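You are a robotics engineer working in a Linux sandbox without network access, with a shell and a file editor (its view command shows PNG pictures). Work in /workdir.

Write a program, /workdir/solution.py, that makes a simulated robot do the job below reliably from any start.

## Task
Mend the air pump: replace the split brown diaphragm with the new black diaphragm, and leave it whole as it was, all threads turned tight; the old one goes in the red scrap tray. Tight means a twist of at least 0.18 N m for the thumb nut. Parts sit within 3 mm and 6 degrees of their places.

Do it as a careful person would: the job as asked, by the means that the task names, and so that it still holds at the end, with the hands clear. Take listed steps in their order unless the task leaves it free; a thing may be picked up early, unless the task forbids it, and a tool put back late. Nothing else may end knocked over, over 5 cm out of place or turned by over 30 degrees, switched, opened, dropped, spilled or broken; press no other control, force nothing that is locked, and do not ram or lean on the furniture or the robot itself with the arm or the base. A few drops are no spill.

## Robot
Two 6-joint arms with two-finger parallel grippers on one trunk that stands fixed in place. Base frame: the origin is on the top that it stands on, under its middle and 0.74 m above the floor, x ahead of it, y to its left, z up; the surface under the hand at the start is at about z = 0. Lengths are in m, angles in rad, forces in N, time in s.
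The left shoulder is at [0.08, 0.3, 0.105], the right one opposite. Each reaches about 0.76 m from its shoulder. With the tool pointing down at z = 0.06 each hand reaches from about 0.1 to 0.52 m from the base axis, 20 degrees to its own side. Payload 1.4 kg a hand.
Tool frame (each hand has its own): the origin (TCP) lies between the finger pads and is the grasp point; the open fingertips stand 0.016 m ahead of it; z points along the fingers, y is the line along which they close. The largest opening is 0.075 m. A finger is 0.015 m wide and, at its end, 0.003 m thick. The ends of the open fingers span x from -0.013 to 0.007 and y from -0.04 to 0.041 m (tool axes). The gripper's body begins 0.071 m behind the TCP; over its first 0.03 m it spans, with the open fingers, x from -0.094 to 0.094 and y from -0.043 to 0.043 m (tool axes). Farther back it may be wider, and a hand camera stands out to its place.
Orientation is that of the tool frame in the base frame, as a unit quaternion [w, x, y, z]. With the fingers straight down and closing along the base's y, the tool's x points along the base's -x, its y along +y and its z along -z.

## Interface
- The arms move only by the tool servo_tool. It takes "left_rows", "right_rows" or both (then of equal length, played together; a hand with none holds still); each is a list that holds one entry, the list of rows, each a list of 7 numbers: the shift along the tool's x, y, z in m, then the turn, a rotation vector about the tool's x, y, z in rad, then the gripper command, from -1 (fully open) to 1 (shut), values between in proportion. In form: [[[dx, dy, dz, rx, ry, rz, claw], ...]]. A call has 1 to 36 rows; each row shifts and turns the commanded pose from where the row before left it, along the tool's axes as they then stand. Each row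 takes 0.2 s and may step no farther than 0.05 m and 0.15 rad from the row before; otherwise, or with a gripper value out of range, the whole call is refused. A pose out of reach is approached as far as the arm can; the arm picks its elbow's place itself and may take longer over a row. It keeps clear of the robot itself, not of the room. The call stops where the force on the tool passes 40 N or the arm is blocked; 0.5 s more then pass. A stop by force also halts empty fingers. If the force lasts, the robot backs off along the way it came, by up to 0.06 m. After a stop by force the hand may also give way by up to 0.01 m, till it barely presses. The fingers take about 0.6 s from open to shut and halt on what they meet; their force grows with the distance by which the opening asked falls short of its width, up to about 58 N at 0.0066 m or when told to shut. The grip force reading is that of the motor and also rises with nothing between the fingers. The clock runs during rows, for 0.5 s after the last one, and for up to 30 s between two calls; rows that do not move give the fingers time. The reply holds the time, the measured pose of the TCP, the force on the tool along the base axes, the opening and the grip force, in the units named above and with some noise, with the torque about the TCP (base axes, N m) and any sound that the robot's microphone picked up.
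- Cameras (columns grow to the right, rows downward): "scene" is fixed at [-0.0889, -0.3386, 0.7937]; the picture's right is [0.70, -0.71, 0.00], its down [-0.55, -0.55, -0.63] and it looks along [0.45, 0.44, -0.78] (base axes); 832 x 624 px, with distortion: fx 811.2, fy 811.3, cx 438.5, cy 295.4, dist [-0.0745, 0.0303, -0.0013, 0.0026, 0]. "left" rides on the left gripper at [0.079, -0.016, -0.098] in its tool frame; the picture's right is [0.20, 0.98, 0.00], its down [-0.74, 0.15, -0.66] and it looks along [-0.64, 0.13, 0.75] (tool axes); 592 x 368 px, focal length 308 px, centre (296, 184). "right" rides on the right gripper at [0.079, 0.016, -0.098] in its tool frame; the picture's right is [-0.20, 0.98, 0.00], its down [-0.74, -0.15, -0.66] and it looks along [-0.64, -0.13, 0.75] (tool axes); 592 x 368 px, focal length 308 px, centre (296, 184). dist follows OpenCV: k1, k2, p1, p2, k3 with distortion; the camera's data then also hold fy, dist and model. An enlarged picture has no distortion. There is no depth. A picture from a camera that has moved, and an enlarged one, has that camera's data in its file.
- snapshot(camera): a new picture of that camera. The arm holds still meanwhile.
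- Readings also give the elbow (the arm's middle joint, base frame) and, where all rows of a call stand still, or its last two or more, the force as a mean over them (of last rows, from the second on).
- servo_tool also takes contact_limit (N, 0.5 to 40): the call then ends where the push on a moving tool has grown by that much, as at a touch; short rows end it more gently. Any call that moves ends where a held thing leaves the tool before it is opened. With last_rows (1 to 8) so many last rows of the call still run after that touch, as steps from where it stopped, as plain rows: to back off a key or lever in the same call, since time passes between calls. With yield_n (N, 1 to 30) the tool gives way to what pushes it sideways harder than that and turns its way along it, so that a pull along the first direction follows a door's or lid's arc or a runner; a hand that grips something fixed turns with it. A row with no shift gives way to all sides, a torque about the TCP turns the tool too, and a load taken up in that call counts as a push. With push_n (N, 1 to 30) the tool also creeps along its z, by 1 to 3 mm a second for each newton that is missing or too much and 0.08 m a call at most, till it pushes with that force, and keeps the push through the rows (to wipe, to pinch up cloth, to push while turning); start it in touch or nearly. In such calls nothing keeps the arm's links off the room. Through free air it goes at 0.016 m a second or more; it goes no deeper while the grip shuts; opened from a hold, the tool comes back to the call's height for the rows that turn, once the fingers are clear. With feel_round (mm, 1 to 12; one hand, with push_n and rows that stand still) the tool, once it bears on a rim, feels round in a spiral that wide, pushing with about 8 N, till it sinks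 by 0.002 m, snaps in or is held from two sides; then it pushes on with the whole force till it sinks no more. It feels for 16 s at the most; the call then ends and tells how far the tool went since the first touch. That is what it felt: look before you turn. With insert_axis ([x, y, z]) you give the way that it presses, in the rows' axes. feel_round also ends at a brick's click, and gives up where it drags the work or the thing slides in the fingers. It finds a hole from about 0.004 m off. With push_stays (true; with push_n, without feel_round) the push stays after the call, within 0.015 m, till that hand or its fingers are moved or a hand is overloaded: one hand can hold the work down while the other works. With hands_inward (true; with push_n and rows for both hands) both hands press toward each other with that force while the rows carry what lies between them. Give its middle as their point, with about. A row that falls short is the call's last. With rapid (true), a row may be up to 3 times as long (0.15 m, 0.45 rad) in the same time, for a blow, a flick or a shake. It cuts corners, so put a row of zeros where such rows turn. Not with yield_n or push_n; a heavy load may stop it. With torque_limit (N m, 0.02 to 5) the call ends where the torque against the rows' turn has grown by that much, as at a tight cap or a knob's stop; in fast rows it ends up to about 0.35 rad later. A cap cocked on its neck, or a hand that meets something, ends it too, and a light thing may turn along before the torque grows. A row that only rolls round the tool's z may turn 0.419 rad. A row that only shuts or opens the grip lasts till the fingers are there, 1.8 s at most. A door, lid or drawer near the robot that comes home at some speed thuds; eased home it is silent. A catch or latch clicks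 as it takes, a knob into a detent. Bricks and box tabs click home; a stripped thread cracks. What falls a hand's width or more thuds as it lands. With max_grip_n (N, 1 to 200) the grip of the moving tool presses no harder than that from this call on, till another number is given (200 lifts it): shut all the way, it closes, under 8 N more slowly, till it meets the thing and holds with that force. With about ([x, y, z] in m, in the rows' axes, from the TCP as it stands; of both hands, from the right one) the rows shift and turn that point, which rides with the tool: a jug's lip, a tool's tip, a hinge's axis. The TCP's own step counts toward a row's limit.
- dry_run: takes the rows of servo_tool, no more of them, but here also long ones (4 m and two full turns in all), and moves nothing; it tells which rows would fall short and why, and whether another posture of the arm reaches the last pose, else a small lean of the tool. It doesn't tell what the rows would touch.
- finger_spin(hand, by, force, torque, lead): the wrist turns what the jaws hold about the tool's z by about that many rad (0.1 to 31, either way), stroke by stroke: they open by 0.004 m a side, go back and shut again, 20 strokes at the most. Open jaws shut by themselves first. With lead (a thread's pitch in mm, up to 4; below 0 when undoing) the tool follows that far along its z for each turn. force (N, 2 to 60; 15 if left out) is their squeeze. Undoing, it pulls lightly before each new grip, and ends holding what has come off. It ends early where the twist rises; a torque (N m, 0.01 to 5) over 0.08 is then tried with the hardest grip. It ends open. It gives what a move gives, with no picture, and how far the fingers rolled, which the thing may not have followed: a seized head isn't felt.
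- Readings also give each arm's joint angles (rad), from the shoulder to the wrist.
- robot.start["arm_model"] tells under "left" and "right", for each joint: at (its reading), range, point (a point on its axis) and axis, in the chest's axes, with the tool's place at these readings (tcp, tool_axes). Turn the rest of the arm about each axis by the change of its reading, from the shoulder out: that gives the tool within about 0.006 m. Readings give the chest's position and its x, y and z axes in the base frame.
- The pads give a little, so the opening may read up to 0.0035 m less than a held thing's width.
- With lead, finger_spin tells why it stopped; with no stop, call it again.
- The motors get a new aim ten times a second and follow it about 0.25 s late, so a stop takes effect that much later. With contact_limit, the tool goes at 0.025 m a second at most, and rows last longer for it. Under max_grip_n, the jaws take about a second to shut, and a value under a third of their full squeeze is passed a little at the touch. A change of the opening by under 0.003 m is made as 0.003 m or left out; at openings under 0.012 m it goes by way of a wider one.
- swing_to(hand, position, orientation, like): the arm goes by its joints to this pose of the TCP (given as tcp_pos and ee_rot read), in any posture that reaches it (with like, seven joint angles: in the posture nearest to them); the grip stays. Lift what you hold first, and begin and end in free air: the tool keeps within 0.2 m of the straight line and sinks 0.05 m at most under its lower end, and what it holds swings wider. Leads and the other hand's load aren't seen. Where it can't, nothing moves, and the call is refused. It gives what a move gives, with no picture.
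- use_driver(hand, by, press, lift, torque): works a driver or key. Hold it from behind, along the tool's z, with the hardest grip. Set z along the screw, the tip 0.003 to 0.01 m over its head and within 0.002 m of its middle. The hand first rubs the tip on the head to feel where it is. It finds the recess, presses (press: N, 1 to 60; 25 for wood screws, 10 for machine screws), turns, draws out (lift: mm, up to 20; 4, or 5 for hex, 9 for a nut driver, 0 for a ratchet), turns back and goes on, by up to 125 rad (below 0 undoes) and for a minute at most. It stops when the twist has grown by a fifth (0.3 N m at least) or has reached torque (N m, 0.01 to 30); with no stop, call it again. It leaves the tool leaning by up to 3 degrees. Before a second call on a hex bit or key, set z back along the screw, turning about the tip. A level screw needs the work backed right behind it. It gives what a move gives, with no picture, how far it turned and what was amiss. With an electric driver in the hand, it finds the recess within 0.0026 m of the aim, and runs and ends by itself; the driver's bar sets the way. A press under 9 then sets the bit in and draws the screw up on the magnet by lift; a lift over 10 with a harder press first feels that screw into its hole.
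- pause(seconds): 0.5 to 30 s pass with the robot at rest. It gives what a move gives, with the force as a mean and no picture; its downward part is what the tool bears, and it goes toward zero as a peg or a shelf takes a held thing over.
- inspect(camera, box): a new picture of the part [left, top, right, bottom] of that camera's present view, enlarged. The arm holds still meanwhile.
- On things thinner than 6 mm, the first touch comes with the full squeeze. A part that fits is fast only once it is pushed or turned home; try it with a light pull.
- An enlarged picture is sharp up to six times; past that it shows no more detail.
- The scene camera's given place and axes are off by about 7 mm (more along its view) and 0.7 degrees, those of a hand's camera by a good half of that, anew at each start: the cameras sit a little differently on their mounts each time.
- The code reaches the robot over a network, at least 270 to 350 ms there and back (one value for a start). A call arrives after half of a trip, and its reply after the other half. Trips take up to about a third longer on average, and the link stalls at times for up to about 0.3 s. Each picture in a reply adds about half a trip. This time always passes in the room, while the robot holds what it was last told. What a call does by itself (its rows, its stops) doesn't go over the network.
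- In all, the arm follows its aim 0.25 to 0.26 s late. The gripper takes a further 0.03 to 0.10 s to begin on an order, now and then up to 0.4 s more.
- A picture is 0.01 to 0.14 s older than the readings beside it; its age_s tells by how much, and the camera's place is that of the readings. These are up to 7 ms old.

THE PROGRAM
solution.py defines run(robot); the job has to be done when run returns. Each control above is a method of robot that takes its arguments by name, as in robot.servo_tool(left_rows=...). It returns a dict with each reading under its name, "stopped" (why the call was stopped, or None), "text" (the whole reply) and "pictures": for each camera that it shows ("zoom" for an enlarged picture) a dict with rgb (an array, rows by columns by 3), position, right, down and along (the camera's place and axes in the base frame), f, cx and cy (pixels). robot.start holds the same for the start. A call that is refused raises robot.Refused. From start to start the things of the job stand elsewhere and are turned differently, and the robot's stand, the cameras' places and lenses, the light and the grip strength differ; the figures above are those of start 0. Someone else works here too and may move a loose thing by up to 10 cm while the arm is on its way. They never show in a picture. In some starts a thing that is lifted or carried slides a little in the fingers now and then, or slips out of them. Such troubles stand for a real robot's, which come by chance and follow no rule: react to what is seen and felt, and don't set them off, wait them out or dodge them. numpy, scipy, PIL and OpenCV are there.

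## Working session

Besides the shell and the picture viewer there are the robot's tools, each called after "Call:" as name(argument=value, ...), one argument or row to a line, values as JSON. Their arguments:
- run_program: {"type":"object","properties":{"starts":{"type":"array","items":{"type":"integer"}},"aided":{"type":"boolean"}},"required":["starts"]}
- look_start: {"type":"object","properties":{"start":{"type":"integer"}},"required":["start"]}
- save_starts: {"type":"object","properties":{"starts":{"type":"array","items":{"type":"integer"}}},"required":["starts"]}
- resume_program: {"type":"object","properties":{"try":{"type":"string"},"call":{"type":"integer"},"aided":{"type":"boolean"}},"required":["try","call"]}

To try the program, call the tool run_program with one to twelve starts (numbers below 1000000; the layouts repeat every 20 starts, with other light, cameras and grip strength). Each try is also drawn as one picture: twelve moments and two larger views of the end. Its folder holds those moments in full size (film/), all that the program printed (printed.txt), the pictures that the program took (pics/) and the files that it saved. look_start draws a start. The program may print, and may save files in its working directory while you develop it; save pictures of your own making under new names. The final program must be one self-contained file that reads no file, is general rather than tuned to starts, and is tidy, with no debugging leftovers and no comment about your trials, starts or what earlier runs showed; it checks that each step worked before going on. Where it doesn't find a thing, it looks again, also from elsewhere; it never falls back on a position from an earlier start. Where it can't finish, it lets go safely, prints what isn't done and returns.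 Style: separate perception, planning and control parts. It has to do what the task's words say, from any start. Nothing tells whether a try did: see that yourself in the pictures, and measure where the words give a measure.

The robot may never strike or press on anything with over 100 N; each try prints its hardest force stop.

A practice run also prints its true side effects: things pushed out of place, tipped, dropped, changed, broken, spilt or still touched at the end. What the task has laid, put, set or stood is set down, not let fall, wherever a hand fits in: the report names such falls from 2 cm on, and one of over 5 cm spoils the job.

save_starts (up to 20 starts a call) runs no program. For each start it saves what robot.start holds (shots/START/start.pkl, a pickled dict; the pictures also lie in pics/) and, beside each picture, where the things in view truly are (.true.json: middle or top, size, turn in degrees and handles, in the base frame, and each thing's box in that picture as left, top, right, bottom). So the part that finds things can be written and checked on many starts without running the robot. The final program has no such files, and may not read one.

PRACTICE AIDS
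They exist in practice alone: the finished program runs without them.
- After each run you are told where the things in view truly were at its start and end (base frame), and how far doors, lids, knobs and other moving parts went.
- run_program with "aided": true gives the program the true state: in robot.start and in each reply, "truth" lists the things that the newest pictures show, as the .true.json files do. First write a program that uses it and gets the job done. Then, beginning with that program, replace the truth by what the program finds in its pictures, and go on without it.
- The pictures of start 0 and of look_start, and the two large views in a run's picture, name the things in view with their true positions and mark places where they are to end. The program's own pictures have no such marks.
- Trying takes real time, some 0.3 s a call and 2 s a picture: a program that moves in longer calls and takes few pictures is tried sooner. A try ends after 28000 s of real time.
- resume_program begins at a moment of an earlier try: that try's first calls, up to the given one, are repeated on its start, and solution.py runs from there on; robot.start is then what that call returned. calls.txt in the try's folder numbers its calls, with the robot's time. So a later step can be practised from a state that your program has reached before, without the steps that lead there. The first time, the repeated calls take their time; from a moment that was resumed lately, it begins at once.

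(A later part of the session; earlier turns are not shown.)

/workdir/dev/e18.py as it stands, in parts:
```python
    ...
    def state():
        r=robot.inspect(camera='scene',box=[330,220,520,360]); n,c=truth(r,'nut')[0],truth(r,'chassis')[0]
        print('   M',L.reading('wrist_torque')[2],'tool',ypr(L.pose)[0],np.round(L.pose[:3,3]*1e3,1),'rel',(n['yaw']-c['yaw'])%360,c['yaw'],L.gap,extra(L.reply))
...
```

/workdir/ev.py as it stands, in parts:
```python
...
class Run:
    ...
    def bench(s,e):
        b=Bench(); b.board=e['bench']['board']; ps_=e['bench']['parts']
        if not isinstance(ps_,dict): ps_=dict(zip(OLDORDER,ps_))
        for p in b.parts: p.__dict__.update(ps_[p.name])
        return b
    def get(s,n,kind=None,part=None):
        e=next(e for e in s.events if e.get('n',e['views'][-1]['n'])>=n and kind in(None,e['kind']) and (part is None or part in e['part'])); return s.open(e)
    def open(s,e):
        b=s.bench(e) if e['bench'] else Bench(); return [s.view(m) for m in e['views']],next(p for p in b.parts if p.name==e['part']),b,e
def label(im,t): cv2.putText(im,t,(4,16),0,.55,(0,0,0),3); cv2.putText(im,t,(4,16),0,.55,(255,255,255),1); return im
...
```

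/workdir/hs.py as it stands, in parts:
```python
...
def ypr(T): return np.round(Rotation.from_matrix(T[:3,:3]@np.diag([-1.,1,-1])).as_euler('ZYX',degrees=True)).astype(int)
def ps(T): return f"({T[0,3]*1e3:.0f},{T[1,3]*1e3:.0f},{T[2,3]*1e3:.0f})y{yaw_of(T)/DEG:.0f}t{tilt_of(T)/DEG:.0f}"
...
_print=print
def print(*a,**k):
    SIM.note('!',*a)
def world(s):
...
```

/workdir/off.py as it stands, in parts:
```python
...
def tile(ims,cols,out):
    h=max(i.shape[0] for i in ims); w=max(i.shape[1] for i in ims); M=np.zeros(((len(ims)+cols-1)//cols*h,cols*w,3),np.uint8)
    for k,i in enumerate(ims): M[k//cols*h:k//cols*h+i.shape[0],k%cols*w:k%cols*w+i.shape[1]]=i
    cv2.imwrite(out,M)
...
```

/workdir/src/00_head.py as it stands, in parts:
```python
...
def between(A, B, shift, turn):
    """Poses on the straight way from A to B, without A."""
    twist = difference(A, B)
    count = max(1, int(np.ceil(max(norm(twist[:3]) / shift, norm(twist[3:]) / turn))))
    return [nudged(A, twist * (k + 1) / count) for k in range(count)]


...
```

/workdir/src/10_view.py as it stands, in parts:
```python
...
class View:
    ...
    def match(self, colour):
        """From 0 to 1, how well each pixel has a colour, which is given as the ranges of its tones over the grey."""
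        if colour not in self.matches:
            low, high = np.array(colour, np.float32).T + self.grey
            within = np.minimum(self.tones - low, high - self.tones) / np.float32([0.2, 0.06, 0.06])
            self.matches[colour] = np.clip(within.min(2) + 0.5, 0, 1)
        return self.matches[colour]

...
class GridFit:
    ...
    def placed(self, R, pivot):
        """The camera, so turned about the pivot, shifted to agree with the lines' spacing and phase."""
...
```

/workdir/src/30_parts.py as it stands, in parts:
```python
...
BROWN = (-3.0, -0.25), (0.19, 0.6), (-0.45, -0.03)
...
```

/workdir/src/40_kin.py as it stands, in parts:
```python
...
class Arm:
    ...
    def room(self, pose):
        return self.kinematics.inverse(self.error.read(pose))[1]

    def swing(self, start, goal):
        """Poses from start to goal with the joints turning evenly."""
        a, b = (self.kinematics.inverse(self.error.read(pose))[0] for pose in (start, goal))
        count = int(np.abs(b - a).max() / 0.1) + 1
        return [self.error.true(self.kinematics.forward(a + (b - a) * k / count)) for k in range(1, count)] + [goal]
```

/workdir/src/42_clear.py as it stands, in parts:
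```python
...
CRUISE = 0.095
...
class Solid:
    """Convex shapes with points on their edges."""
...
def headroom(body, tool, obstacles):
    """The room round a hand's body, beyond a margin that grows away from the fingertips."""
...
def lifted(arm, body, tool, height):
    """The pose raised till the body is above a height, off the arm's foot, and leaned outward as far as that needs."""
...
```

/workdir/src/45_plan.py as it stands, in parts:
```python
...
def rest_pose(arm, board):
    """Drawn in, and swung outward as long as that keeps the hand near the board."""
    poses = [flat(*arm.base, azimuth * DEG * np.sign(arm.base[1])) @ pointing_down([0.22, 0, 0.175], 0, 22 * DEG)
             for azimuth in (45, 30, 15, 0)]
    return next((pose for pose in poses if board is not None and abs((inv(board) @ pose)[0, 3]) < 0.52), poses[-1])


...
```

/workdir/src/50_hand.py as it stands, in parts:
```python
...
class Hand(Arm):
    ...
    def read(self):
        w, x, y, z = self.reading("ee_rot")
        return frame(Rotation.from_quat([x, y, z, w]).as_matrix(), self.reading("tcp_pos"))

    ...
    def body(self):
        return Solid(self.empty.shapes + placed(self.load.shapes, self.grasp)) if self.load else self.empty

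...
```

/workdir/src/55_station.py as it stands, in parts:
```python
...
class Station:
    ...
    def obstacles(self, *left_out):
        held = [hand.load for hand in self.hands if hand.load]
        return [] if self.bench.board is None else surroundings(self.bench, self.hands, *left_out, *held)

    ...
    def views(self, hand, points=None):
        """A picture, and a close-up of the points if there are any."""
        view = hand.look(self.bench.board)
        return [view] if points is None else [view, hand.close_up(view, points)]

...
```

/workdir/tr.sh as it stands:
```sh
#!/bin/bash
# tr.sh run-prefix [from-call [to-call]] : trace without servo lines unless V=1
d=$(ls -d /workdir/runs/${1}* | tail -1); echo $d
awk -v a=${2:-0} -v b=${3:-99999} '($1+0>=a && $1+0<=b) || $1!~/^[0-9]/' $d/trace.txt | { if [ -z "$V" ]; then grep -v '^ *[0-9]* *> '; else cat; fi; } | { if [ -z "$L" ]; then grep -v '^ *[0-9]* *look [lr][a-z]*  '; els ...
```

```bash
cd /workdir && cat src/20_shapes.py; grep -n "^def \|^class " off.py; grep -h "search cover" runs/061_start102/trace.txt runs/061_start107/trace.txt runs/061_start92/trace.txt | cut -c1-120 | head -30
```

```text
# ======================================================================================
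# Perception: fitting the edges of known shapes to pictures
# ======================================================================================

def points_along(a, b, step):
    count = max(2, int(norm(np.subtract(b, a)) / step))
    shares = (np.arange(count)[:, None] + 0.5) / count
    return a + shares * np.subtract(b, a), np.tile(unit(np.subtract(b, a)), (count, 1))


class Wire:
    """Straight edges that hide nothing."""
    normals, sharp = None, True

    def __init__(self, segments):
        self.segments = np.array(segments, float)

    def edges(self, eye, step):
        return [points_along(a, b, step) for a, b in self.segments]


class Box(Wire):
    """Corners in millimetres; the edges of one that is not sharp are not looked for in pictures."""

    def __init__(self, low, high, sharp=True):
        low, high, self.sharp = np.array(low) * MM, np.array(high) * MM, sharp
        corners = [np.where(pick, high, low) for pick in np.ndindex(2, 2, 2)]
        super().__init__([(a, b) for a in corners for b in corners if (b > a).sum() == 1 and (b >= a).all()])
        self.normals, self.offsets = np.r_[np.eye(3), -np.eye(3)], np.r_[high, -low]


class Cylinder:
    """Upright, on the x axis, in millimetres; without a top it is just a circle, as the rim of a hole is."""
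    sharp = True

    def __init__(self, x, radius, bottom, top=None):
        self.middle, self.radius = np.array([x * MM, 0, 0]), radius * MM
        self.heights, self.normals = [z * MM for z in (bottom, top) if z is not None], None
        if top is not None:
            sides = self.spokes(np.arange(20) * np.pi / 10)
            self.normals = np.r_[sides, [UP, -UP]]
            self.offsets = np.r_[sides @ self.middle + 0.985 * self.radius, top * MM, -bottom * MM]

    @staticmethod
    def spokes(angles):
        return np.c_[np.cos(angles), np.sin(angles), np.zeros(len(angles))]

    def edges(self, eye, step):
        spokes = self.spokes(np.linspace(0, 2 * np.pi, max(12, int(2 * np.pi * self.radius / step)), endpoint=False))
        edges = [(self.middle + self.radius * spokes + UP * z, np.cross(UP, spokes)) for z in self.heights]
        x, y, _ = eye - self.middle
        if len(self.heights) == 2 and np.hypot(x, y) > 1.2 * self.radius:
            for spoke in self.spokes(np.arctan2(y, x) + np.array([-1, 1]) * np.arccos(self.radius / np.hypot(x, y))):
                edges.append(points_along(*(self.middle + self.radius * spoke + UP * z for z in self.heights), step))
        return edges


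class Placed:
    """A shape that is moved to a pose, and perhaps squashed with it."""

    def __init__(self, shape, pose, sharp=True):
        self.shape, self.pose, self.normals, self.sharp = shape, pose, None, shape.sharp and sharp
        if shape.normals is not None:
            self.normals = shape.normals @ inv(pose[:3, :3])
            self.offsets = shape.offsets + self.normals @ pose[:3, 3]

    def edges(self, eye, step):
        return [(apply(self.pose, points), directions @ self.pose[:3, :3].T)
                for points, directions in self.shape.edges(apply(inv(self.pose), eye), step)]


def placed(shapes, pose, sharp=True):
    return [Placed(shape, pose, sharp) for shape in shapes]


def edge_points(shapes, step=6 * MM):
    return np.vstack([points for shape in shapes for points, _ in shape.edges(UP, step)])


def clouds(shapes):
    return [edge_points([shape], 12 * MM) for shape in shapes]


def hits(eye, rays, shapes):
    """Where each ray first meets one of the shapes, in lengths of that ray."""
    first = np.full(len(rays), np.inf)
    for shape in shapes:
        if shape.normals is not None:
            slopes = rays @ shape.normals.T + 1e-12
            crossings = (shape.offsets - 0.1 * MM - shape.normals @ eye) / slopes
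            enter = np.where(slopes < 0, crossings, 0).max(1)
            leave = np.where(slopes > 0, crossings, np.inf).min(1)
            first = np.where(enter < leave, np.minimum(first, enter), first)
    return first


def outline(view, shapes, pose, others=()):
    """The edge points that should show: in the shape's frame, as pixels, and the edges' outward normals there."""
    eye = apply(inv(pose), view.eye)
    step = max(4 * norm(eye) / view.f, 0.5 * MM)
    edges = [edge for shape in shapes if shape.sharp for edge in shape.edges(eye, step)]
    points, directions = (np.vstack(column) for column in zip(*edges))
    keep = view.shows(view.project(apply(pose, points)))
    points, directions = points[keep], directions[keep]
    world = apply(pose, points)
    keep = np.minimum(hits(eye, points - eye, shapes), hits(view.eye, world - view.eye, others)) > 1
    points, directions, uv = points[keep], directions[keep], view.project(world[keep])
    along = view.project(apply(pose, points + 1e-4 * directions)) - uv
    along /= norm(along, axis=1, keepdims=True) + 1e-12
    normals = along[:, ::-1] * [-1, 1]
    inward = ((uv - uv.sum(0) / max(len(uv), 1)) * normals).sum(1) < 0
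    return points, uv, np.where(inward[:, None], -normals, normals)


def nearest_edges(view, uv, normals, reach):
    """For each point, the offset along its normal to an edge in the picture, and how clear that edge is."""
    offsets = np.arange(-np.ceil(2.5 * reach), np.ceil(2.5 * reach) + 0.1, 0.5)
    du, dv = (sample(gradient, uv[:, None] + normals[:, None] * offsets[:, None]) for gradient in view.gradients)
    nu, nv = normals[:, 0, None, None], normals[:, 1, None, None]
    across, along = norm(du * nu + dv * nv, axis=-1), norm(du * nv - dv * nu, axis=-1)
    middle = across[:, 1:-1]
    peaks = (middle >= across[:, :-2]) & (middle > across[:, 2:]) & (middle > 2 * along[:, 1:-1])
    clarity = peaks * middle ** 2 / (middle ** 2 + 0.025 ** 2)
    best, index = (clarity * np.exp(-0.5 * (offsets[1:-1] / reach) ** 2)).argmax(1), np.arange(len(uv))
    left, centre, right = (across[index, best + k] for k in range(3))
    shift = np.clip(0.25 * (left - right) / np.minimum(left - 2 * centre + right, -1e-9), -0.5, 0.5)
    return offsets[best + 1] + shift, clarity[index, best]


def moved(pose, twist):
    return pose @ frame(rot(twist[3:]), twist[:3])


class Fit:
    """The pose at which the shapes' edges best match the views.

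    `spread` tells how far the pose may lie from the guess, along and about the shapes' own axes or, with `level`,
    the base's. `support` is the share of the edge points that were found. Light makes outlines swell or shrink a
    little, which is allowed for.
    """
    SWELL = 0.25 * MM

    def __init__(self, views, shapes, guess, spread, others=(), start=None, reaches=(6, 4, 3, 2, 1.5, 1, 1),
                 level=False):
        self.pose, swell, spin = (guess if start is None else start).copy(), 0.0, np.eye(7)
        if level:
            spin[:6, :6] = np.kron(np.eye(2), guess[:3, :3])
        prior = spin.T @ np.diag(np.maximum(np.r_[spread, self.SWELL], 1e-6) ** -2.0) @ spin
        for reach in reaches:
            off = inv(guess) @ self.pose
            information, pull = prior.copy(), -prior @ np.r_[off[:3, 3], rotvec(off[:3, :3]), swell]
            self.found = self.count = 0
            for view in views:
                points, uv, normals = outline(view, shapes(view) if callable(shapes) else shapes, self.pose, others)
                scale = view.f / norm(apply(self.pose, points) - view.eye, axis=1)
                offsets, clarity = nearest_edges(view, uv + normals * (swell * scale)[:, None], normals, reach)
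                moves = [view.project(apply(moved(self.pose, 1e-5 * step), points)) - uv for step in np.eye(6)]
                J = np.array([(move * normals).sum(1) / 1e-5 for move in moves] + [scale]).T
                weighted = J.T * clarity / (1 + (offsets / reach) ** 2) ** 2 / 4
                information += weighted @ J
                pull += weighted @ offsets
                self.found += clarity[np.abs(offsets) < 1.2].sum()
                self.count += len(points)
            step = np.linalg.solve(information, pull)
            self.pose, swell = moved(self.pose, step[:6]), swell + step[6]
        self.support = self.found / max(self.count, 1)
3:def loadlog(run): return pickle.load(open(glob.glob(f'/workdir/runs/{run}*/log.pkl')[0],'rb'))
4:def mkview(e):
6:def canvas(v,sc=2): return cv2.resize(v.rgb[:,:,::-1],None,fx=sc,fy=sc,interpolation=cv2.INTER_CUBIC)
7:def dots(im,uv,col,sc=2,r=10):
10:def drawgrid(im,v,B,sc=2):
13:def tile(ims,cols,out):
17:def drawfit(im,v,shapes,T,sc=2,others=()):
20:def paramfit(x0,sig,build,reaches=(4,3,2,1.5,1,1,1)):
39:def reposed(v,T): w=copy(v); w.pose=T; return w
 354   search cover -> None [2.1s]
 354   search cover -> L0.71 S0.42 n178 v0.89 (261.6,123.9,-0.7) y81.1 t11.2 [1.9s]
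 381   search cover -> None [1.3s]
 381   search cover -> None [2.1s]
 392   search cover -> L0.66 S0.41 n176 v0.95 (273.4,114.2,19.0) y85.0 t83.2 [2.3s]
 413   search cover -> None [2.3s]
 413   search cover -> None [2.1s]
 424   search cover -> None [2.2s]
 424   search cover -> None [2.1s]
 443   search cover -> None [2.0s]
 443   search cover -> None [2.0s]
 459   search cover -> None [2.0s]
 459   search cover -> None [1.9s]
 465   search cover -> None [1.1s]
 465   search cover -> None 
 471   search cover -> L0.57 S0.47 n208 v0.98 (230.8,116.4,36.4) y80.6 t89.7 [2.2s]
 479   search cover -> L0.66 S0.66 n234 v0.97 (260.8,109.8,2.2) y82.0 t15.1 [2.0s]
 508   search cover -> None [2.3s]
 508   search cover -> L0.68 S0.44 n182 v0.97 (241.7,115.7,15.4) y82.1 t96.0 [1.2s]
 525   search cover -> None [2.1s]
 525   search cover -> None [1.9s]
 541   search cover -> None [2.1s]
 541   search cover -> None [2.2s]
 565   search cover -> None [1.9s]
 565   search cover -> None [1.9s]
 578   search cover -> L0.51 S0.79 n299 v0.78 (230.2,113.3,36.6) y82.1 t90.0 [1.9s]
 586   search cover -> None [1.8s]
 586   search cover -> L0.56 S0.44 n173 v0.95 (268.9,115.6,-8.4) y84.3 t24.7 [1.8s]
 607   search cover -> None [1.8s]
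 607   search cover -> None [1.8s]
```

```bash
cd /workdir && cat > t140.py <<'E'
exec(open('ev.py').read())
ims=[]
for run,n in (('061_start73',433),('061_start102',354),('061_start102',578),('061_start96',587),('061_start96',310),('061_start94',330)):
    R=Run(run); views,part,b,e=R.get(n,'search')
    print(run,[ (t['name'],t.get('middle'),t.get('turn')) for t in e['truth'] if 'cover' in t['name']][:1], e['truth'][0].keys())
    for v in views[:2]: ims.append(label(cv2.resize(v.rgb[:,:,::-1],(420,261)),f'{run} {n}'))
tile(ims,3,'v/a.png')
E
python3 t140.py
```

```text
061_start73 [('air pump cover', None, None)] dict_keys(['name', 'centre', 'size', 'yaw', 'tilt', 'foot_top_z'])
061_start102 [('air pump cover', None, None)] dict_keys(['name', 'centre', 'size', 'yaw', 'tilt', 'foot_top_z'])
061_start102 [('air pump cover', None, None)] dict_keys(['name', 'centre', 'size', 'yaw', 'tilt', 'foot_top_z'])
061_start96 [('air pump cover', None, None)] dict_keys(['name', 'centre', 'size', 'yaw', 'tilt', 'foot_top_z'])
061_start96 [('air pump cover', None, None)] dict_keys(['name', 'centre', 'size', 'yaw', 'tilt', 'foot_top_z'])
061_start94 [('air pump cover', None, None)] dict_keys(['name', 'centre', 'size', 'yaw', 'tilt', 'foot_top_z'])
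```

View /workdir/v/a.png

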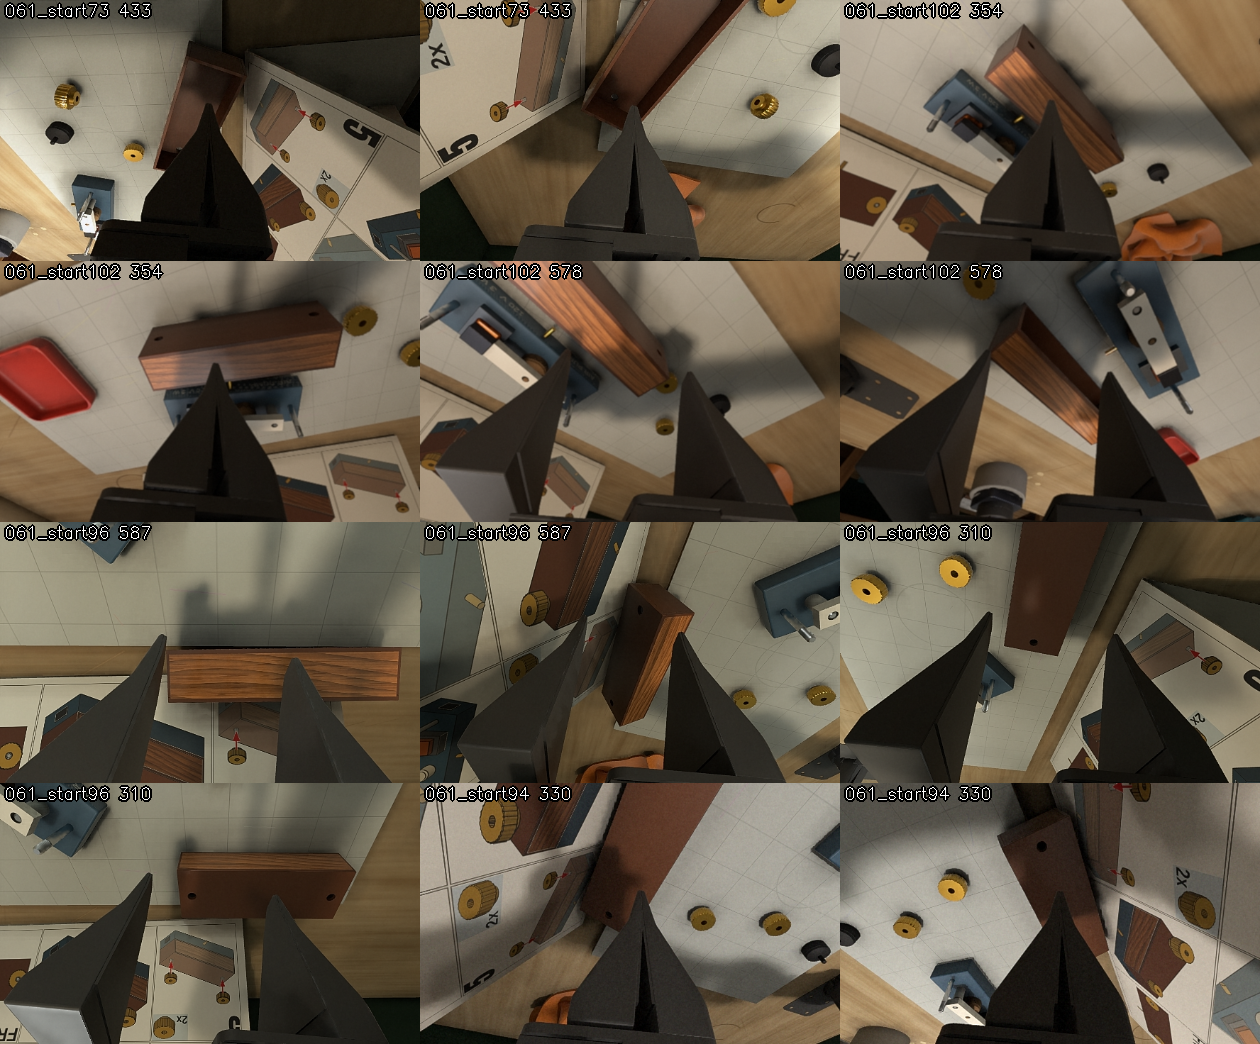

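```bash
cd /workdir
cat t131.py; cat hs.py | cut -c1-260; cat mc.py | cut -c1-260; V=1 ./tr.sh 061_start111 474 482 | cut -c1-170 | head -16
```

```text
import sys; sys.argv=['x']
exec(open('/workdir/hs.py').read())
V=True
import copyreg
class Counting: pass
def load(path):
    class U(pickle.Unpickler):
        def persistent_load(s,n): return None if n=='ROBOT' else globals()[n]
    return U(open(path,'rb')).load()
n,old=load('runs/060_start88/step17.ck')
sim,job=world(8)
for a,b in zip(job.bench.parts,old.bench.parts): a.pose,a.sits,a.seat,a.lost=b.pose,b.sits,b.seat,b.lost
job.bench.board=old.bench.board
for h,g in zip(job.hands,old.hands): h.calibrated=True; h.error=g.error; h.base=g.base
job.rest_both(); t=time.time()
job.put_back(job.bench.cover); _print(time.time()-t)
# offline kinematic harness: python3 hs.py [-v] layouts...   (vision stubbed, belief == truth)
import os; os.environ['OMP_NUM_THREADS']='1'
import glob,pickle,json,sys,time,traceback,types
exec(''.join(open(f).read() for f in sorted(glob.glob('/workdir/src/*.py'))))
np.set_printoptions(precision=2,suppress=True,linewidth=200)
V='-v' in sys.argv
def things(s):
    d={}
    for k in (s%20+40,s%20+20,s):
      for c in('left','right','scene'):
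        for t in json.load(open(f'/workdir/shots/{k}/pics/000_{c}.true.json'))['things']: d[t['name']]=t
    return d
def ypr(T): return np.round(Rotation.from_matrix(T[:3,:3]@np.diag([-1.,1,-1])).as_euler('ZYX',degrees=True)).astype(int)
def ps(T): return f"({T[0,3]*1e3:.0f},{T[1,3]*1e3:.0f},{T[2,3]*1e3:.0f})y{yaw_of(T)/DEG:.0f}t{tilt_of(T)/DEG:.0f}"
class Sim:
    class Refused(Exception): pass
    def __init__(s,start):
        s.start=start; s.state={k:v for k,v in start.items() if k!='pictures'}; s.n=0; s.log=[]; s.job=None; s.near=9; s.pulling=False
    def note(s,*a):
        s.log.append(' '.join(map(str,a)))
        if V: _print(s.n,*a)
    def dry_run(s,**k): return dict(text='ok')
    def servo_tool(s,**k):
        s.n+=1; side='left' if 'left_rows' in k else 'right'; h=s.job.hands[side=='right']; rows=k[side+'_rows'][0]
        T=h.read if h.aim is None else None; text=''
        if 'rapid' not in k: assert all(norm(r[:3])<=.05 and norm(r[3:6])<=.15 for r in rows)
        if h.aim is None:
            for r in rows:
                T=T@frame(rot(r[3:6]),r[:3]); room=h.kinematics.inverse(T)[1]
                if room<-.09: s.note('!short',side,ps(T),round(room,2)); break
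            x,y,z,w=Rotation.from_matrix(T[:3,:3]).as_quat(); s.state[side+'_ee_rot']=[w,x,y,z]; s.state[side+'_tcp_pos']=list(T[:3,3])
        elif h.aim[2,3]>h.read[2,3]+3*MM: text='heard: pop'; s.state[side+'_tcp_pos']=list(h.read[:3,3]+UP*3*MM)
        else: text='heard: snap'
        g=rows[-1][6]; gap=.0375*(1-g)
        if g==1:
            b=s.job.bench
            for p in b.parts[2:]:
                if p is h.load or not p.lost and norm(apply(inv(h.pose)@b.pose_of(p),p.kind.pinch)[1:]-[0,.009])<.016 and abs(apply(inv(h.pose)@b.pose_of(p),p.kind.pinch)[0])<(.07 if p.period else .015) and not(p.sits is not None and b.pump.closed and p in(b.l
        s.state[side+'_finger_gap']=gap; s.state[side+'_wrist_torque']=[0,0,.5 if h.aim is not None else 0]
        return dict(s.state,stopped=None,text=text)
def fakeview(h):
    v=types.SimpleNamespace(tool=h.pose,pose=h.pose@h.mount); v.eye=v.pose[:3,3]
    if h.load: h.load.pose=h.pose@h.grasp
    h.robot.n+=1; return v
Hand.look=lambda h,b:fakeview(h); Hand.close_up=lambda h,v,p:v; Hand.picture=fakeview
def _cal(s,h):
    s.use(h); s.travel(h,survey_poses(h)[0],.02); h.calibrated=True
Station.calibrate=_cal
class Sighting:
    def __init__(s,judge,guess,*a): s.pose=guess; s.good=True; s.score=1; s.found=50
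def search(views,part,bench): return Sighting(None,part.pose)
sight_again=search
def leads(view,part,bench): return [(1,apply(part.pose,part.kind.pinch))]
def sight_seated(views,part,bench): return Sighting(None,bench.pump.pose@part.sits)
def sight_held(views,part,tool,*a): return Sighting(None,tool)
def sight_stud(views,nut,bench): return nut.seat
def pump_stays_down(*a): return True
def intruder(*a): return None
class Likeness:
    def __init__(s,views,*a): s.views=views
    def __call__(s,pose): return 1,np.ones(1)
def _unscrew(s,nut):
    nut.sits=raised(nut.seat,THREAD)
    for hand,plan in islice(s.strokes(nut,False),1):
        s.robot.note('strokes',hand.side,round((plan.high-plan.low)/DEG),'lean',round(np.arccos(-plan.grasp[2,2])/DEG))
        s.grip(hand,nut,30); hand.turn(s.bench.pose_of(nut)[:3,3],plan.high-plan.low); s.lift_nut(hand,nut)
Job.unscrew=_unscrew
def _fit(s,nut):
    if nut.sits is None: s.start_nut(nut)
    for hand,plan in islice(s.strokes(nut,True),1):
        s.grip(hand,nut,30); hand.turn(s.bench.pose_of(nut)[:3,3],plan.low-plan.high); hand.open(.041); hand.move(raised(hand.pose,.025)); nut.sits=nut.seat; s.tests_stood[nut]+=1
Job.fit_nut=_fit; Handling.feel_height=lambda *a:None
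def wrapm(cls,name,before=None,after=None):
    f=getattr(cls,name)
    def g(s,*a,**k):
        if before: before(s,*a)
        r=f(s,*a,**k)
        if after: after(s,*a)
        return r
    setattr(cls,name,g)
wrapm(Handling,'pick',lambda s,p,plan:s.robot.note('pick',p.name,plan.arm.side[0],ps(plan.pick.pose),ypr(plan.pick.tool)))
def settle(s,p):
    if not p.period and p.pose is not None and not is_upright(p.pose):
        t=tilt_of(p.pose); yaw=np.arctan2(p.pose[1,2],p.pose[0,2]); lv=s.bench.levels(p.pose[None,:3,3],p)[0]
        p.pose=flat(*p.pose[:2,3],lv,yaw)@p.resting(DEG*((0 if t<29*DEG else 46 if t<70*DEG else 90 if t<110*DEG else 180) if p.kind is NUT else (0 if t<55*DEG else 131 if t>105*DEG else 90)))
wrapm(Handling,'set_down',lambda s,h,r,rise:s.robot.note('down',h.load.name,ps(r.pose),ypr(r.tool)))
wrapm(Station,'forget',settle)
wrapm(Handling,'engage',lambda s,h,p,r:s.robot.note('engage',p.name,h.side[0],ypr(r.tool)))
wrapm(Job,'hold_down',lambda s,h:s.robot.note('hold',h.arm.side[0],h.spot*1e3,ypr(h.tool)))
wrapm(Job,'do',lambda s,step:V and _print('==',step.name))
_print=print
def print(*a,**k):
    SIM.note('!',*a)
def world(s):
    global SIM
    d=things(s); SIM=sim=Sim(pickle.load(open(f'/workdir/shots/{s}/start.pkl','rb'))); job=sim.job=Job(sim)
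    b=d['grey project board']; bench=job.bench; bench.board=flat(*b['centre'][:2],0,b['yaw']*DEG); c=d['air pump chassis']; bench.pump.pose=flat(*c['centre'][:2],.009,c['yaw']*DEG)
    t=d.get('red scrap tray'); bench.tray.pose=flat(*t['centre'][:2],.009,t['yaw']*DEG) if t else bench.board@flat(.215,-.06,.009)
    n=d.get('new black diaphragm')
    if n:
        tl=n['tilt']*DEG; bench.new.pose=flat(*n['centre'][:2],.009 if tl==0 else 0,{5:np.pi,6:np.pi,13:-176*DEG,11:-167*DEG}.get(s%20,n['yaw']*DEG))@bench.new.resting(tl)
    else: bench.new.pose=bench.board@flat(-.2,-.08,.009)
    for p in bench.parts: p.lost=False
    return sim,job
def play(s,prepare=None):
    sim,job=world(s); t=time.time()
    if prepare: prepare(job)
    job.work(); undone=job.steps(); job.finish(); bad=[l for l in sim.log if l[0]=='!']
    _print(s,'FAIL '+undone[0].name if undone else 'ok',f'{time.time()-t:.0f}s picks',sum(l.startswith('pick') for l in sim.log),f'{len(bad)} {bad[:2]}' if bad else '',flush=True)
    return sim,job
if sys.argv[0].endswith('hs.py'):
    for s in [int(a) for a in sys.argv[1:] if a!='-v']: play(s)
# python3 mc.py seed n_per_state layouts... [part=substr]: random drops, can the planner recover?
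import sys; ARG=sys.argv[1:]; sys.argv=['x']
exec(open('/workdir/hs.py').read())
import copy as _c
only=[a[5:] for a in ARG if a.startswith('part=')]; ARG=[a for a in ARG if '=' not in a]
rng=np.random.default_rng(int(ARG[0])); N=int(ARG[1]); CARRY=[]
def grab(job):
    b=job.bench
    return dict(parts={p.name:(p.pose,p.sits,p.seat) for p in b.parts})
def rec(s,h,r,*a):
    if REC: CARRY.append((grab(s),h.load.name,h.load.pose[:3,3].copy(),r.pose[:3,3].copy(),yaw_of(h.load.pose)))
wrapm(Handling,'set_down',rec); wrapm(Handling,'engage',lambda s,h,p,r:rec(s,h,r))
def states(s):
    global REC
    f=f'/workdir/mc/{s}.pkl'
    if not os.path.exists(f):
        REC=True; CARRY.clear(); play(s); pickle.dump(CARRY,open(f,'wb'))
    REC=False; return pickle.load(open(f,'rb'))
def setup(s,st):
    sim,job=world(s)
    for p in job.bench.parts: p.pose,p.sits,p.seat=st['parts'][p.name]
    for h in job.hands: h.calibrated=True
    job.rest_both(); return sim,job
def drop(job,part,a,b,yaw):
    bench=job.bench
    for _ in range(300):
        sd=.035 if not part.period else .012
        xy=(a+(b-a)*rng.uniform())[:2]+rng.normal(0,sd,2)
        tilt=rng.choice({'t':[0,0,46*DEG,90*DEG,np.pi,np.pi],'n':[0,90*DEG,131*DEG],'o':[0,90*DEG,131*DEG]}.get(part.name[0],[0]))
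        y=rng.uniform(0,6.28) if not part.period else yaw+rng.normal(0,.5)
        pose=flat(*xy,0,y)@part.resting(tilt); pts=apply(pose,edge_points(part.shapes,3*MM)); lv=bench.levels(pts,part)
        if np.ptp(lv)<1*MM and xy[0]>.14: return raised(pose,lv.max())
def trial(s,st,name,pose):
    sim,job=setup(s,st); part=next(p for p in job.bench.parts if p.name==name); part.pose,part.sits,part.astray=pose,None,True
    try:
        for k in range(6):
            up=is_upright(part.pose); job.park(part)
            if up or k and is_upright(part.pose): return None
        return 'loop'
    except Trouble as e: return f'{k}: {e}'
if ARG[2:]:
  os.makedirs('/workdir/mc',exist_ok=True); tally=Counter(); fails=[]
  for s in map(int,ARG[2:]):
    for st,name,a,b,yaw in states(s):
        if only and only[0] not in name: continue
        for _ in range(N):
            sim,job=setup(s,st); part=next(p for p in job.bench.parts if p.name==name); pose=drop(job,part,a,b,yaw)
            if pose is None: continue
            part.pose=pose; gap=cKDTree(edge_points(job.bench.others(part),3*MM)[:,:2]).query(apply(pose,edge_points(part.shapes,3*MM))[:,:2])[0].min()
            r=trial(s,st,name,pose); key=name.split()[0]+f'{tilt_of(pose)/DEG:.0f}'; tally[key,'n']+=1; tally[key,'f']+=bool(r)
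            if r: _print(s,name,ps(pose),f'gap {gap*1e3:.0f}',r[:70],flush=True); fails.append((s,st,name,pose))
  _print({k:f"{tally[k,'f']}/{tally[k,'n']}" for k in sorted({k for k,_ in tally})}); pickle.dump(fails,open(f'/workdir/mc/fails{ARG[0]}.pkl','wb'))
/workdir/runs/061_start111
 474 > r 4r [320.6 -152.2 55.7] F [-0.8 0.2 -0.2] Mz -0.02 gap 27.0 ['heard: pop']
 475 > l 1r [275.4 -160.8 58.] F [0.2 1.6 7.7] Mz 0.01 gap 0.0 
 476 > r 3r [320.7 -153.4 56.] F [0.6 1.3 0.8] Mz -0.01 gap 27.0 
 477 > l 10r [276.3 -161.2 62.4] F [-0.5 7.1 -0.8] Mz 0.03 gap 0.0 ['left hand out of reach, approached as far as the arm can: row 7 (row 7: the arm would meet the other 
 478 > r 4r [319.6 -153.8 91.] F [-0.7 -0.5 -0.5] Mz 0.05 gap 27.0 
 479 > r 6r [334.4 -242.5 135.7] F [-0.3 0.5 -1.2] Mz -0.03 gap 40.0 
 479 !!! DROP old diaphragm (318.7,-243.5,118.3) y-36.2 t5.3
 480 > r 1r [334. -242.3 135.5] F [0.3 0. 0.2] Mz 0.03 gap 0.0 
 480 !!! Trouble: the old diaphragm has slipped out of the right hand.
 480 === STEP 15 find the old diaphragm | real 1222s cpu 135s sim 914s
 480 make_safe 
 481 > l 7r [277.1 -160.2 122.9] F [-0.7 2.1 -1.] Mz 0.02 gap 0.0 
 481 !!! Trouble: there is no clear way for the left hand.
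 481 === STEP 16 find the old diaphragm | real 1224s cpu 136s sim 917s
 481 make_safe 
```

```bash
cd /workdir && cat > ld.py <<'E'
# helpers: world from a checkpoint
import sys; sys.argv=['x']
exec(open('/workdir/hs.py').read())
import copyreg
class Counting: pass
def load(path):
    class U(pickle.Unpickler):
        def persistent_load(s,n): return None if n=='ROBOT' else globals()[n]
    return U(open(path,'rb')).load()
def revive(run,step):
    n,old=load(f'/workdir/runs/{run}/step{step}.ck'); sim,job=world(int(run.split('start')[1])%20)
    for a,b in zip(job.bench.parts,old.bench.parts): a.pose,a.sits,a.seat,a.lost,a.astray=b.pose,b.sits,b.seat,b.lost,b.astray
    job.bench.board=old.bench.board
    for h,g in zip(job.hands,old.hands):
        h.calibrated=True; h.error=g.error; h.base=g.base; h.mount=g.mount; h.claw=g.claw
        for k,v in g.reply.items():
            if k.startswith(g.side): sim.state[k]=v
        if g is old.current: job.current=h
    for h in job.hands: h.reply=dict(sim.state)
    return sim,job
E
cat > t141.py <<'E'
exec(open('ld.py').read())
sim,job=revive('061_start111',16); L,R=job.hands
for h in job.hands: _print(h.side,ps(h.pose),ypr(h.pose),h.room(h.pose),h.gap)
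goal=rest_pose(L,job.bench.board); obs=job.obstacles(); partner=Solid(placed(R.body.shapes,R.pose),.015)
for o in (obs,obs+[partner]):
  _print('tight',headroom(L.body,L.pose,o),headroom(L.body,goal,o))
  for height in CRUISE+np.arange(5)*.02:
    a,b=(lifted(L,L.body,p,height) for p in (L.pose,goal))
    if a is None: _print('none'); continue
    legs=between(L.pose,a,.02,.12),L.swing(a,b),between(b,goal,.02,.12)
    _print(ps(a),ypr(a),[round(min(headroom(L.body,p,o) for p in leg)*1e3,1) for leg in legs])
E
python3 t141.py; cat src/47_two.py | sed -n 1,112p | grep -v '^$' | head -120
```

```text
left (271,-147,109)y74t137 [-106    9   42] 0.23585166468261706 0.0
right (316,-243,135)y144t174 [-36  -4   3] 0.19439548592733655 0.0
tight 0.024451442581865445 0.03
(271,-147,109)y74t137 [-106    9   42] [np.float64(24.4), 30.0, 30.0]
(271,-147,129)y74t137 [-106    9   42] [np.float64(28.1), 30.0, 30.0]
(271,-147,149)y75t136 [-105    7   44] [30.0, 30.0, 30.0]
(271,-147,168)y75t134 [-105    5   46] [30.0, 30.0, 30.0]
(271,-147,188)y75t132 [-105    3   48] [30.0, 30.0, 30.0]
tight 0.012325198194650819 0.03
(271,-147,109)y74t137 [-106    9   42] [np.float64(11.9), np.float64(-18.3), 30.0]
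(271,-147,129)y74t137 [-106    9   42] [np.float64(-0.3), np.float64(-20.9), 30.0]
(271,-147,149)y75t136 [-105    7   44] [np.float64(-8.9), np.float64(-19.9), 30.0]
(271,-147,168)y75t134 [-105    5   46] [np.float64(-8.3), np.float64(-20.7), 30.0]
(271,-147,188)y75t132 [-105    3   48] [np.float64(-9.2), np.float64(-17.3), 30.0]
# ======================================================================================
# Planning: turning a nut, and holding the pump down while the other hand pulls
# ======================================================================================
@dataclass
class Strokes:
    """A grasp on a nut, and the headings between which the hand can turn it."""
    cost: float
    arm: Arm
    grasp: np.ndarray
    low: float
    high: float
    def tool(self, pose, heading):
        return flat(*pose[:3, 3], heading) @ inv(self.grasp)
    def heading(self, tool):
        middle = (self.low + self.high) / 2
        return middle + wrap(yaw_of(tool @ self.grasp) - middle)
def plan_strokes(arms, nut, bench, obstacles, current):
    seat, plans = bench.pump.pose @ nut.seat, []
    for arm, lean in product(arms, np.array([0, 4, 8, 12, 17, 22]) * DEG):
        body, grasp = gripper(arm.side, int((nut.kind.width + PLAY) / MM)), grasp_of(nut.kind.pinch, lean)
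        def serves(heading):
            tool = flat(*seat[:3, 3], heading) @ inv(grasp)
            return min(arm.room(tool), arm.room(raised(tool, 0.025))) > 0 and headroom(body, tool, obstacles) > -1 * MM
        headings = arm.azimuth(seat[:3, 3]) + np.arange(-100, 101, 10) * DEG
        run = max((list(run) for good, run in groupby(headings, serves) if good), key=len, default=[])
        if len(run) > 8:
            cost = lean / (10 * DEG) + (21 - len(run)) / 4 + 0.4 * (arm is not current)
            plans.append(Strokes(cost, arm, grasp, run[0], run[-1]))
    if not plans:
        raise Trouble(f"no hand can turn the {nut.name}")
    return min(plans, key=lambda plan: plan.cost)
PRESS_SPOTS = (12, 0, 22), (12, -13, 22), (12, 13, 22), (37, 0, 34), (-33, -18, 22), (-33, 18, 22)
PUMP_WEIGHT = 5.0
@dataclass
class Hold:
    """Shut fingertips on the chassis at a spot, given in the pump's frame."""
    arm: Arm
    spot: np.ndarray
    tool: np.ndarray
    @property
    def cost(self):
        return self.press_for(16) / 4 + np.arccos(-self.tool[2, 2]) / (30 * DEG)
    @cached_property
    def solid(self):
        return Solid(placed(gripper(self.arm.side, 0).shapes, self.tool), 0.012)
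    def press_for(self, pull):
        """The force that keeps the chassis from tipping over any of its edges under a pull at the boss."""
        edges = np.array([(1, 0, 78), (-1, 0, 78), (0, 1, 28), (0, -1, 28)])
        boss, spot = (edges[:, 2] - edges[:, :2] @ xy for xy in ((-12, 0), self.spot[:2] / MM))
        return ((pull * boss - PUMP_WEIGHT * edges[:, 2]) / spot).max()
def holds(arm, pump, obstacles):
    body, tips = gripper(arm.side, 0), np.array([(x, y, 16) for x in (-4.5, 5.5) for y in (-3, 3)]) * MM
    for spot, turn, lean, roll in product(np.array(PRESS_SPOTS) * MM, range(-60, 61, 20), (30, 42, 54, 66),
                                          (-105, -70, -35, 0, 35, 70, 105)):
        point = apply(pump, spot)
        R = pointing_down(ZERO, arm.azimuth(point) + turn * DEG, lean * DEG)[:3, :3] @ rot(UP * roll * DEG)
        corners = tips @ R.T
        tool = frame(R, point - np.r_[corners[:, :2].mean(0), corners[:, 2].min()])
        if apply(tool, body.points)[:, 2].min() > 0.02 and min(arm.room(tool), arm.room(raised(tool, 0.05))) > 0.05:
            if headroom(body, raised(tool, 4 * MM), obstacles) > 2.5 * MM:
                yield Hold(arm, spot, tool)
def pulls(arm, bench, obstacles):
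    """The grasps on the old diaphragm; those with which it cannot go straight to the tray cost more."""
    part, tray = bench.old, tray_goal(bench, bench.old)
    body = gripper(arm.side, int((part.kind.width + PLAY) / MM))
    for lean in 0, 10, -10, 20, -20, 30:
        grasp = grasp_of(part.kind.pinch, lean * DEG)
        detour = choose(arm, part, grasp, tray, bench.board, obstacles) is None
        for spun in spins(part, bench.pose_of(part)):
            tool = spun @ inv(grasp)
            if min(arm.room(tool), arm.room(raised(tool, 0.05))) > 0.03 and headroom(body, tool, obstacles) > 0:
                yield Transfer(awkwardness(arm, tool, bench.board) + 1.5 * detour, arm, grasp, Reach(0, spun, tool))
def plan_pulls(arms, bench):
    """Pairs of a hold on the chassis and a grasp on the old diaphragm that leave each other room, the best first."""
    part, pairs, ranked = bench.old, [], []
    for puller, holder in (arms, arms[::-1]):
        grasps = list(pulls(puller, bench, surroundings(bench, arms, part)))
        if grasps:
            pairs += product(holds(holder, bench.pump.pose, surroundings(bench, arms)), grasps)
    for hold, pull in sorted(pairs, key=lambda pair: pair[0].cost + pair[1].cost):
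        cost, body = hold.cost + pull.cost, gripper(pull.arm.side, int((part.kind.width + PLAY) / MM))
        while ranked and ranked[0][0] < cost:
            yield ranked.pop(0)[1:]
        if norm(apply(hold.tool, (-0.03, 0, -0.09)) - apply(pull.pick.tool, (-0.03, 0, -0.09))) > 0.11:
            room = AMPLE
            for dz in (0, 0.02, 0.04):
                room = min(room, headroom(body, raised(pull.pick.tool, dz), [hold.solid])) if room > 4 * MM else room
            if room > 4 * MM:
                insort(ranked, (cost + max(0, 0.014 - room) / (4 * MM), hold, pull), key=lambda entry: entry[0])
    yield from (entry[1:] for entry in ranked)
```

```bash
cd /workdir && sed -n 1,95p src/10_view.py | grep -v '^$' | head -100; cat sub.py
```

```text
# ======================================================================================
# Perception: pictures, and the board's grid as a calibration plate
# ======================================================================================
BOARD_TOP = 9 * MM
BOARD_HALF = np.array([300, 145]) * MM
GRID_PITCH = 40 * MM
GRID_PHASE = np.array([0, 5]) * MM
def sample(image, uv):
    """Bilinear samples at pixel positions of any shape."""
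    count = uv[..., 0].size
    table = np.zeros((-(-max(count, 1) // 512) * 512, 2), np.float32)
    table[:count] = uv.reshape(-1, 2)
    values = cv2.remap(image, table.reshape(-1, 512, 2), None, cv2.INTER_LINEAR, borderMode=cv2.BORDER_REPLICATE)
    return values.reshape((len(table),) + image.shape[2:])[:count].reshape(uv.shape[:-1] + image.shape[2:])
def derivative(image, du, dv):
    return cv2.Sobel(image, cv2.CV_32F, du, dv, ksize=3) / (8 if du + dv == 1 else 4)
class View:
    """A picture from a hand's camera, with the camera's pose as given and as best known.
    `doubt` is the covariance of that pose, and `mount` the camera's pose in the frame of the tool.
    """
    def __init__(self, picture):
        self.f = float(picture["f"])
        self.centre = np.array([picture["cx"], picture["cy"]], float) - 0.5
        self.rgb = np.ascontiguousarray(picture["rgb"])
        self.size = np.array(self.rgb.shape[1::-1])
        u, _, vt = np.linalg.svd(np.array([picture["right"], picture["down"], picture["along"]], float).T)
        self.given = frame(u @ vt, picture["position"])
        self.pose, self.doubt, self.mount = self.given.copy(), None, None
        self.covered = np.zeros(self.rgb.shape[:2], np.uint8)
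        self.gap, self.grey, self.matches = None, None, {}
    @property
    def tool(self):
        return self.pose @ inv(self.mount)
    @property
    def eye(self):
        return self.pose[:3, 3]
    def project(self, points):
        local = apply(inv(self.pose), points)
        return np.clip(local[..., :2] / np.maximum(local[..., 2:], 1e-4) * self.f + self.centre, -2e4, 2e4)
    def rays(self, uv):
        uv = np.asarray(uv, float)
        return np.concatenate([(uv - self.centre) / self.f, np.ones(uv.shape[:-1] + (1,))], -1)
    def on_plane(self, uv, z, pose=None):
        pose = self.pose if pose is None else pose
        rays = self.rays(uv) @ pose[:3, :3].T
        return pose[:3, 3] + rays * (z - pose[2, 3]) / np.minimum(rays[..., 2:], -1e-3)
    def shows(self, uv, margin=3):
        inside = (uv > margin).all(-1) & (uv < self.size - 1 - margin).all(-1)
        return inside & (sample(self.covered, uv) == 0)
    def mask(self, clouds):
        """The pixels within the outline of any of these clouds of points."""
        mask = np.zeros(self.rgb.shape[:2], np.uint8)
        for cloud in clouds:
            ahead = cloud[apply(inv(self.pose), cloud)[:, 2] > 5 * MM]
            if len(ahead):
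                cv2.fillConvexPoly(mask, cv2.convexHull(np.round(self.project(ahead)).astype(np.int32)), 1)
        return mask
    @cached_property
    def tones(self):
        """Brightness, red over green and blue over green, as logarithms."""
        log = np.log(cv2.GaussianBlur(self.rgb.astype(np.float32), (0, 0), 0.8) + 3)
        return np.dstack([log.mean(2), log[..., 0] - log[..., 1], log[..., 2] - log[..., 1]])
    def balance(self, board, fallback):
        """Takes the board's grey as the measure for colours, and returns it."""
        spots = np.mgrid[-1:1:70j, -1:1:35j].reshape(2, -1).T * (BOARD_HALF - 0.01)
        spots = apply(board, np.c_[spots, np.full(len(spots), BOARD_TOP)])
        uv = self.project(spots)
        tones = sample(self.tones, uv[self.shows(uv)])
        self.grey = fallback
        if len(tones) > 150:
            light = tones[tones[:, 0] >= np.median(tones[:, 0])]
            tint = np.median(light[:, 1:], axis=0)
            greys = tones[norm(tones[:, 1:] - tint, axis=1) < 0.08]
            if len(greys) > 0.3 * len(tones):
                self.grey = np.r_[np.percentile(greys[:, 0], 60), tint].astype(np.float32)
def sub(f,a,b,n=1):
    import glob
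    f=glob.glob(f'/workdir/src/{f}*')[0] if f[0].isdigit() else f
    s=open(f).read(); assert s.count(a)>=1,('missing',f,a); assert n!=1 or s.count(a)==1,('multiple',f,a); open(f,'w').write(s.replace(a,b))
def cut(f,a,b,new):
    import glob
    f=glob.glob(f'/workdir/src/{f}*')[0]; s=open(f).read(); i=s.index(a); j=s.index(b,i) if b else len(s); open(f,'w').write(s[:i]+new+s[j:])
```

```bash
cd /workdir && cat > t142.py <<'E'
exec(open('ev.py').read())
data=[]
for run in ('061_start73','061_start102','061_start96','061_start94','061_start92','061_start107','061_start100'):
    R=Run(run)
    for e in R.events:
        if e['kind']=='search' and e['part']=='cover':
            t=[t for t in e['truth'] or [] if 'cover' in t['name']]
            if t: print(run,e['n'],np.round(np.array(t[0]['centre'])*1e3),t[0]['yaw'],t[0]['tilt'],np.round(np.array(t[0]['size'])*1e3)) if not data or data[-1][:2]!=(run,e['n']) else 0; data.append((run,e['n']))
E
python3 t142.py | awk '{k=$1" "$3$4$5$6; if(k!=p)print; else printf "  %s", $2; p=k}'
```

```text
061_start73 419 [429. 244.  27.] -115.0 180 [156.  56.  36.]
  425  433061_start102 354 [262. 107.  37.] 84.0 90 [156.  56.  36.]
  381  392  413  424  443  459  465  471  479  508  525  541  565  578  586  607  617  645  652  659  668  678  686  725  731061_start96 310 [414. 265.  27.] -92.0 0 [156.  56.  36.]
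061_start96 519 [415. 263.  27.] -91.0 0 [156.  56.  36.]
061_start96 561 [459. 197.  33.] -90.0 56 [156.  56.  36.]
  587  599  625  651  657  703  729  755  761  767  773  779  805  831  837  843  868  894061_start94 330 [457. 235.  26.] -89.0 18 [156.  56.  36.]
  562  571  579  587  595  603  612  621  629061_start92 483 [ 358. -277.   49.] -61.0 0 [156.  56.  36.]
061_start107 335 [384.  34.  49.] -83.0 0 [156.  56.  36.]
061_start100 571 [378. 152.  27.] -94.0 0 [156.  56.  36.]
```

```bash
cd /workdir && sed -n 96,125p src/10_view.py | grep -v '^$'; cat > t143.py <<'E'
exec(open('ev.py').read())
ims=[]
for run,n in (('061_start73',433),('061_start102',354),('061_start102',578),('061_start96',587),('061_start96',561),('061_start94',330)):
    R=Run(run); views,part,b,e=R.get(n,'search')
    for v in views[:2]:
        im=v.rgb[:,:,::-1].copy(); m=v.match(BROWN); im[...,1]=np.clip(im[...,1]+m*110,0,255)
        ims.append(label(cv2.resize(im,(320,199)),f'{run} {n}'))
tile(ims,4,'v/a.png')
E
python3 t143.py
```

```text
        return self.grey
    def match(self, colour):
        """From 0 to 1, how well each pixel has a colour, which is given as the ranges of its tones over the grey."""
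        if colour not in self.matches:
            low, high = np.array(colour, np.float32).T + self.grey
            within = np.minimum(self.tones - low, high - self.tones) / np.float32([0.2, 0.06, 0.06])
            self.matches[colour] = np.clip(within.min(2) + 0.5, 0, 1)
        return self.matches[colour]
    @cached_property
    def gradients(self):
        colour = cv2.GaussianBlur(self.rgb.astype(np.float32), (0, 0), 0.9) + 14
        features = np.dstack([np.sqrt(colour.mean(2)) / 7, 1.5 * np.log(colour[..., 0] / colour[..., 1]),
                              1.5 * np.log(colour[..., 2] / colour[..., 1])])
        return derivative(features, 1, 0), derivative(features, 0, 1)
    def grain(self, blur):
        """Where sharp edges run: the cosine and sine of twice their normals' angle, smeared over so many pixels."""
        du, dv = self.gradients
        field = np.dstack([(du * du - dv * dv).sum(2), 2 * (du * dv).sum(2)])
        field /= (du * du + dv * dv).sum(2, keepdims=True) + 0.03 ** 2
        return blur * (cv2.GaussianBlur(field, (0, 0), blur) - cv2.GaussianBlur(field, (0, 0), 2.5 * blur))
def line_filter(angle, width=1.1, length=3.5):
    """Answers to a thin dark line whose normal has this angle."""
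    v, u = np.mgrid[-8:9, -8:9]
    across, along = (u * np.cos(angle) + v * np.sin(angle)) / width, (v * np.cos(angle) - u * np.sin(angle)) / length
    bell = np.exp(-(across ** 2 + along ** 2) / 2)
```

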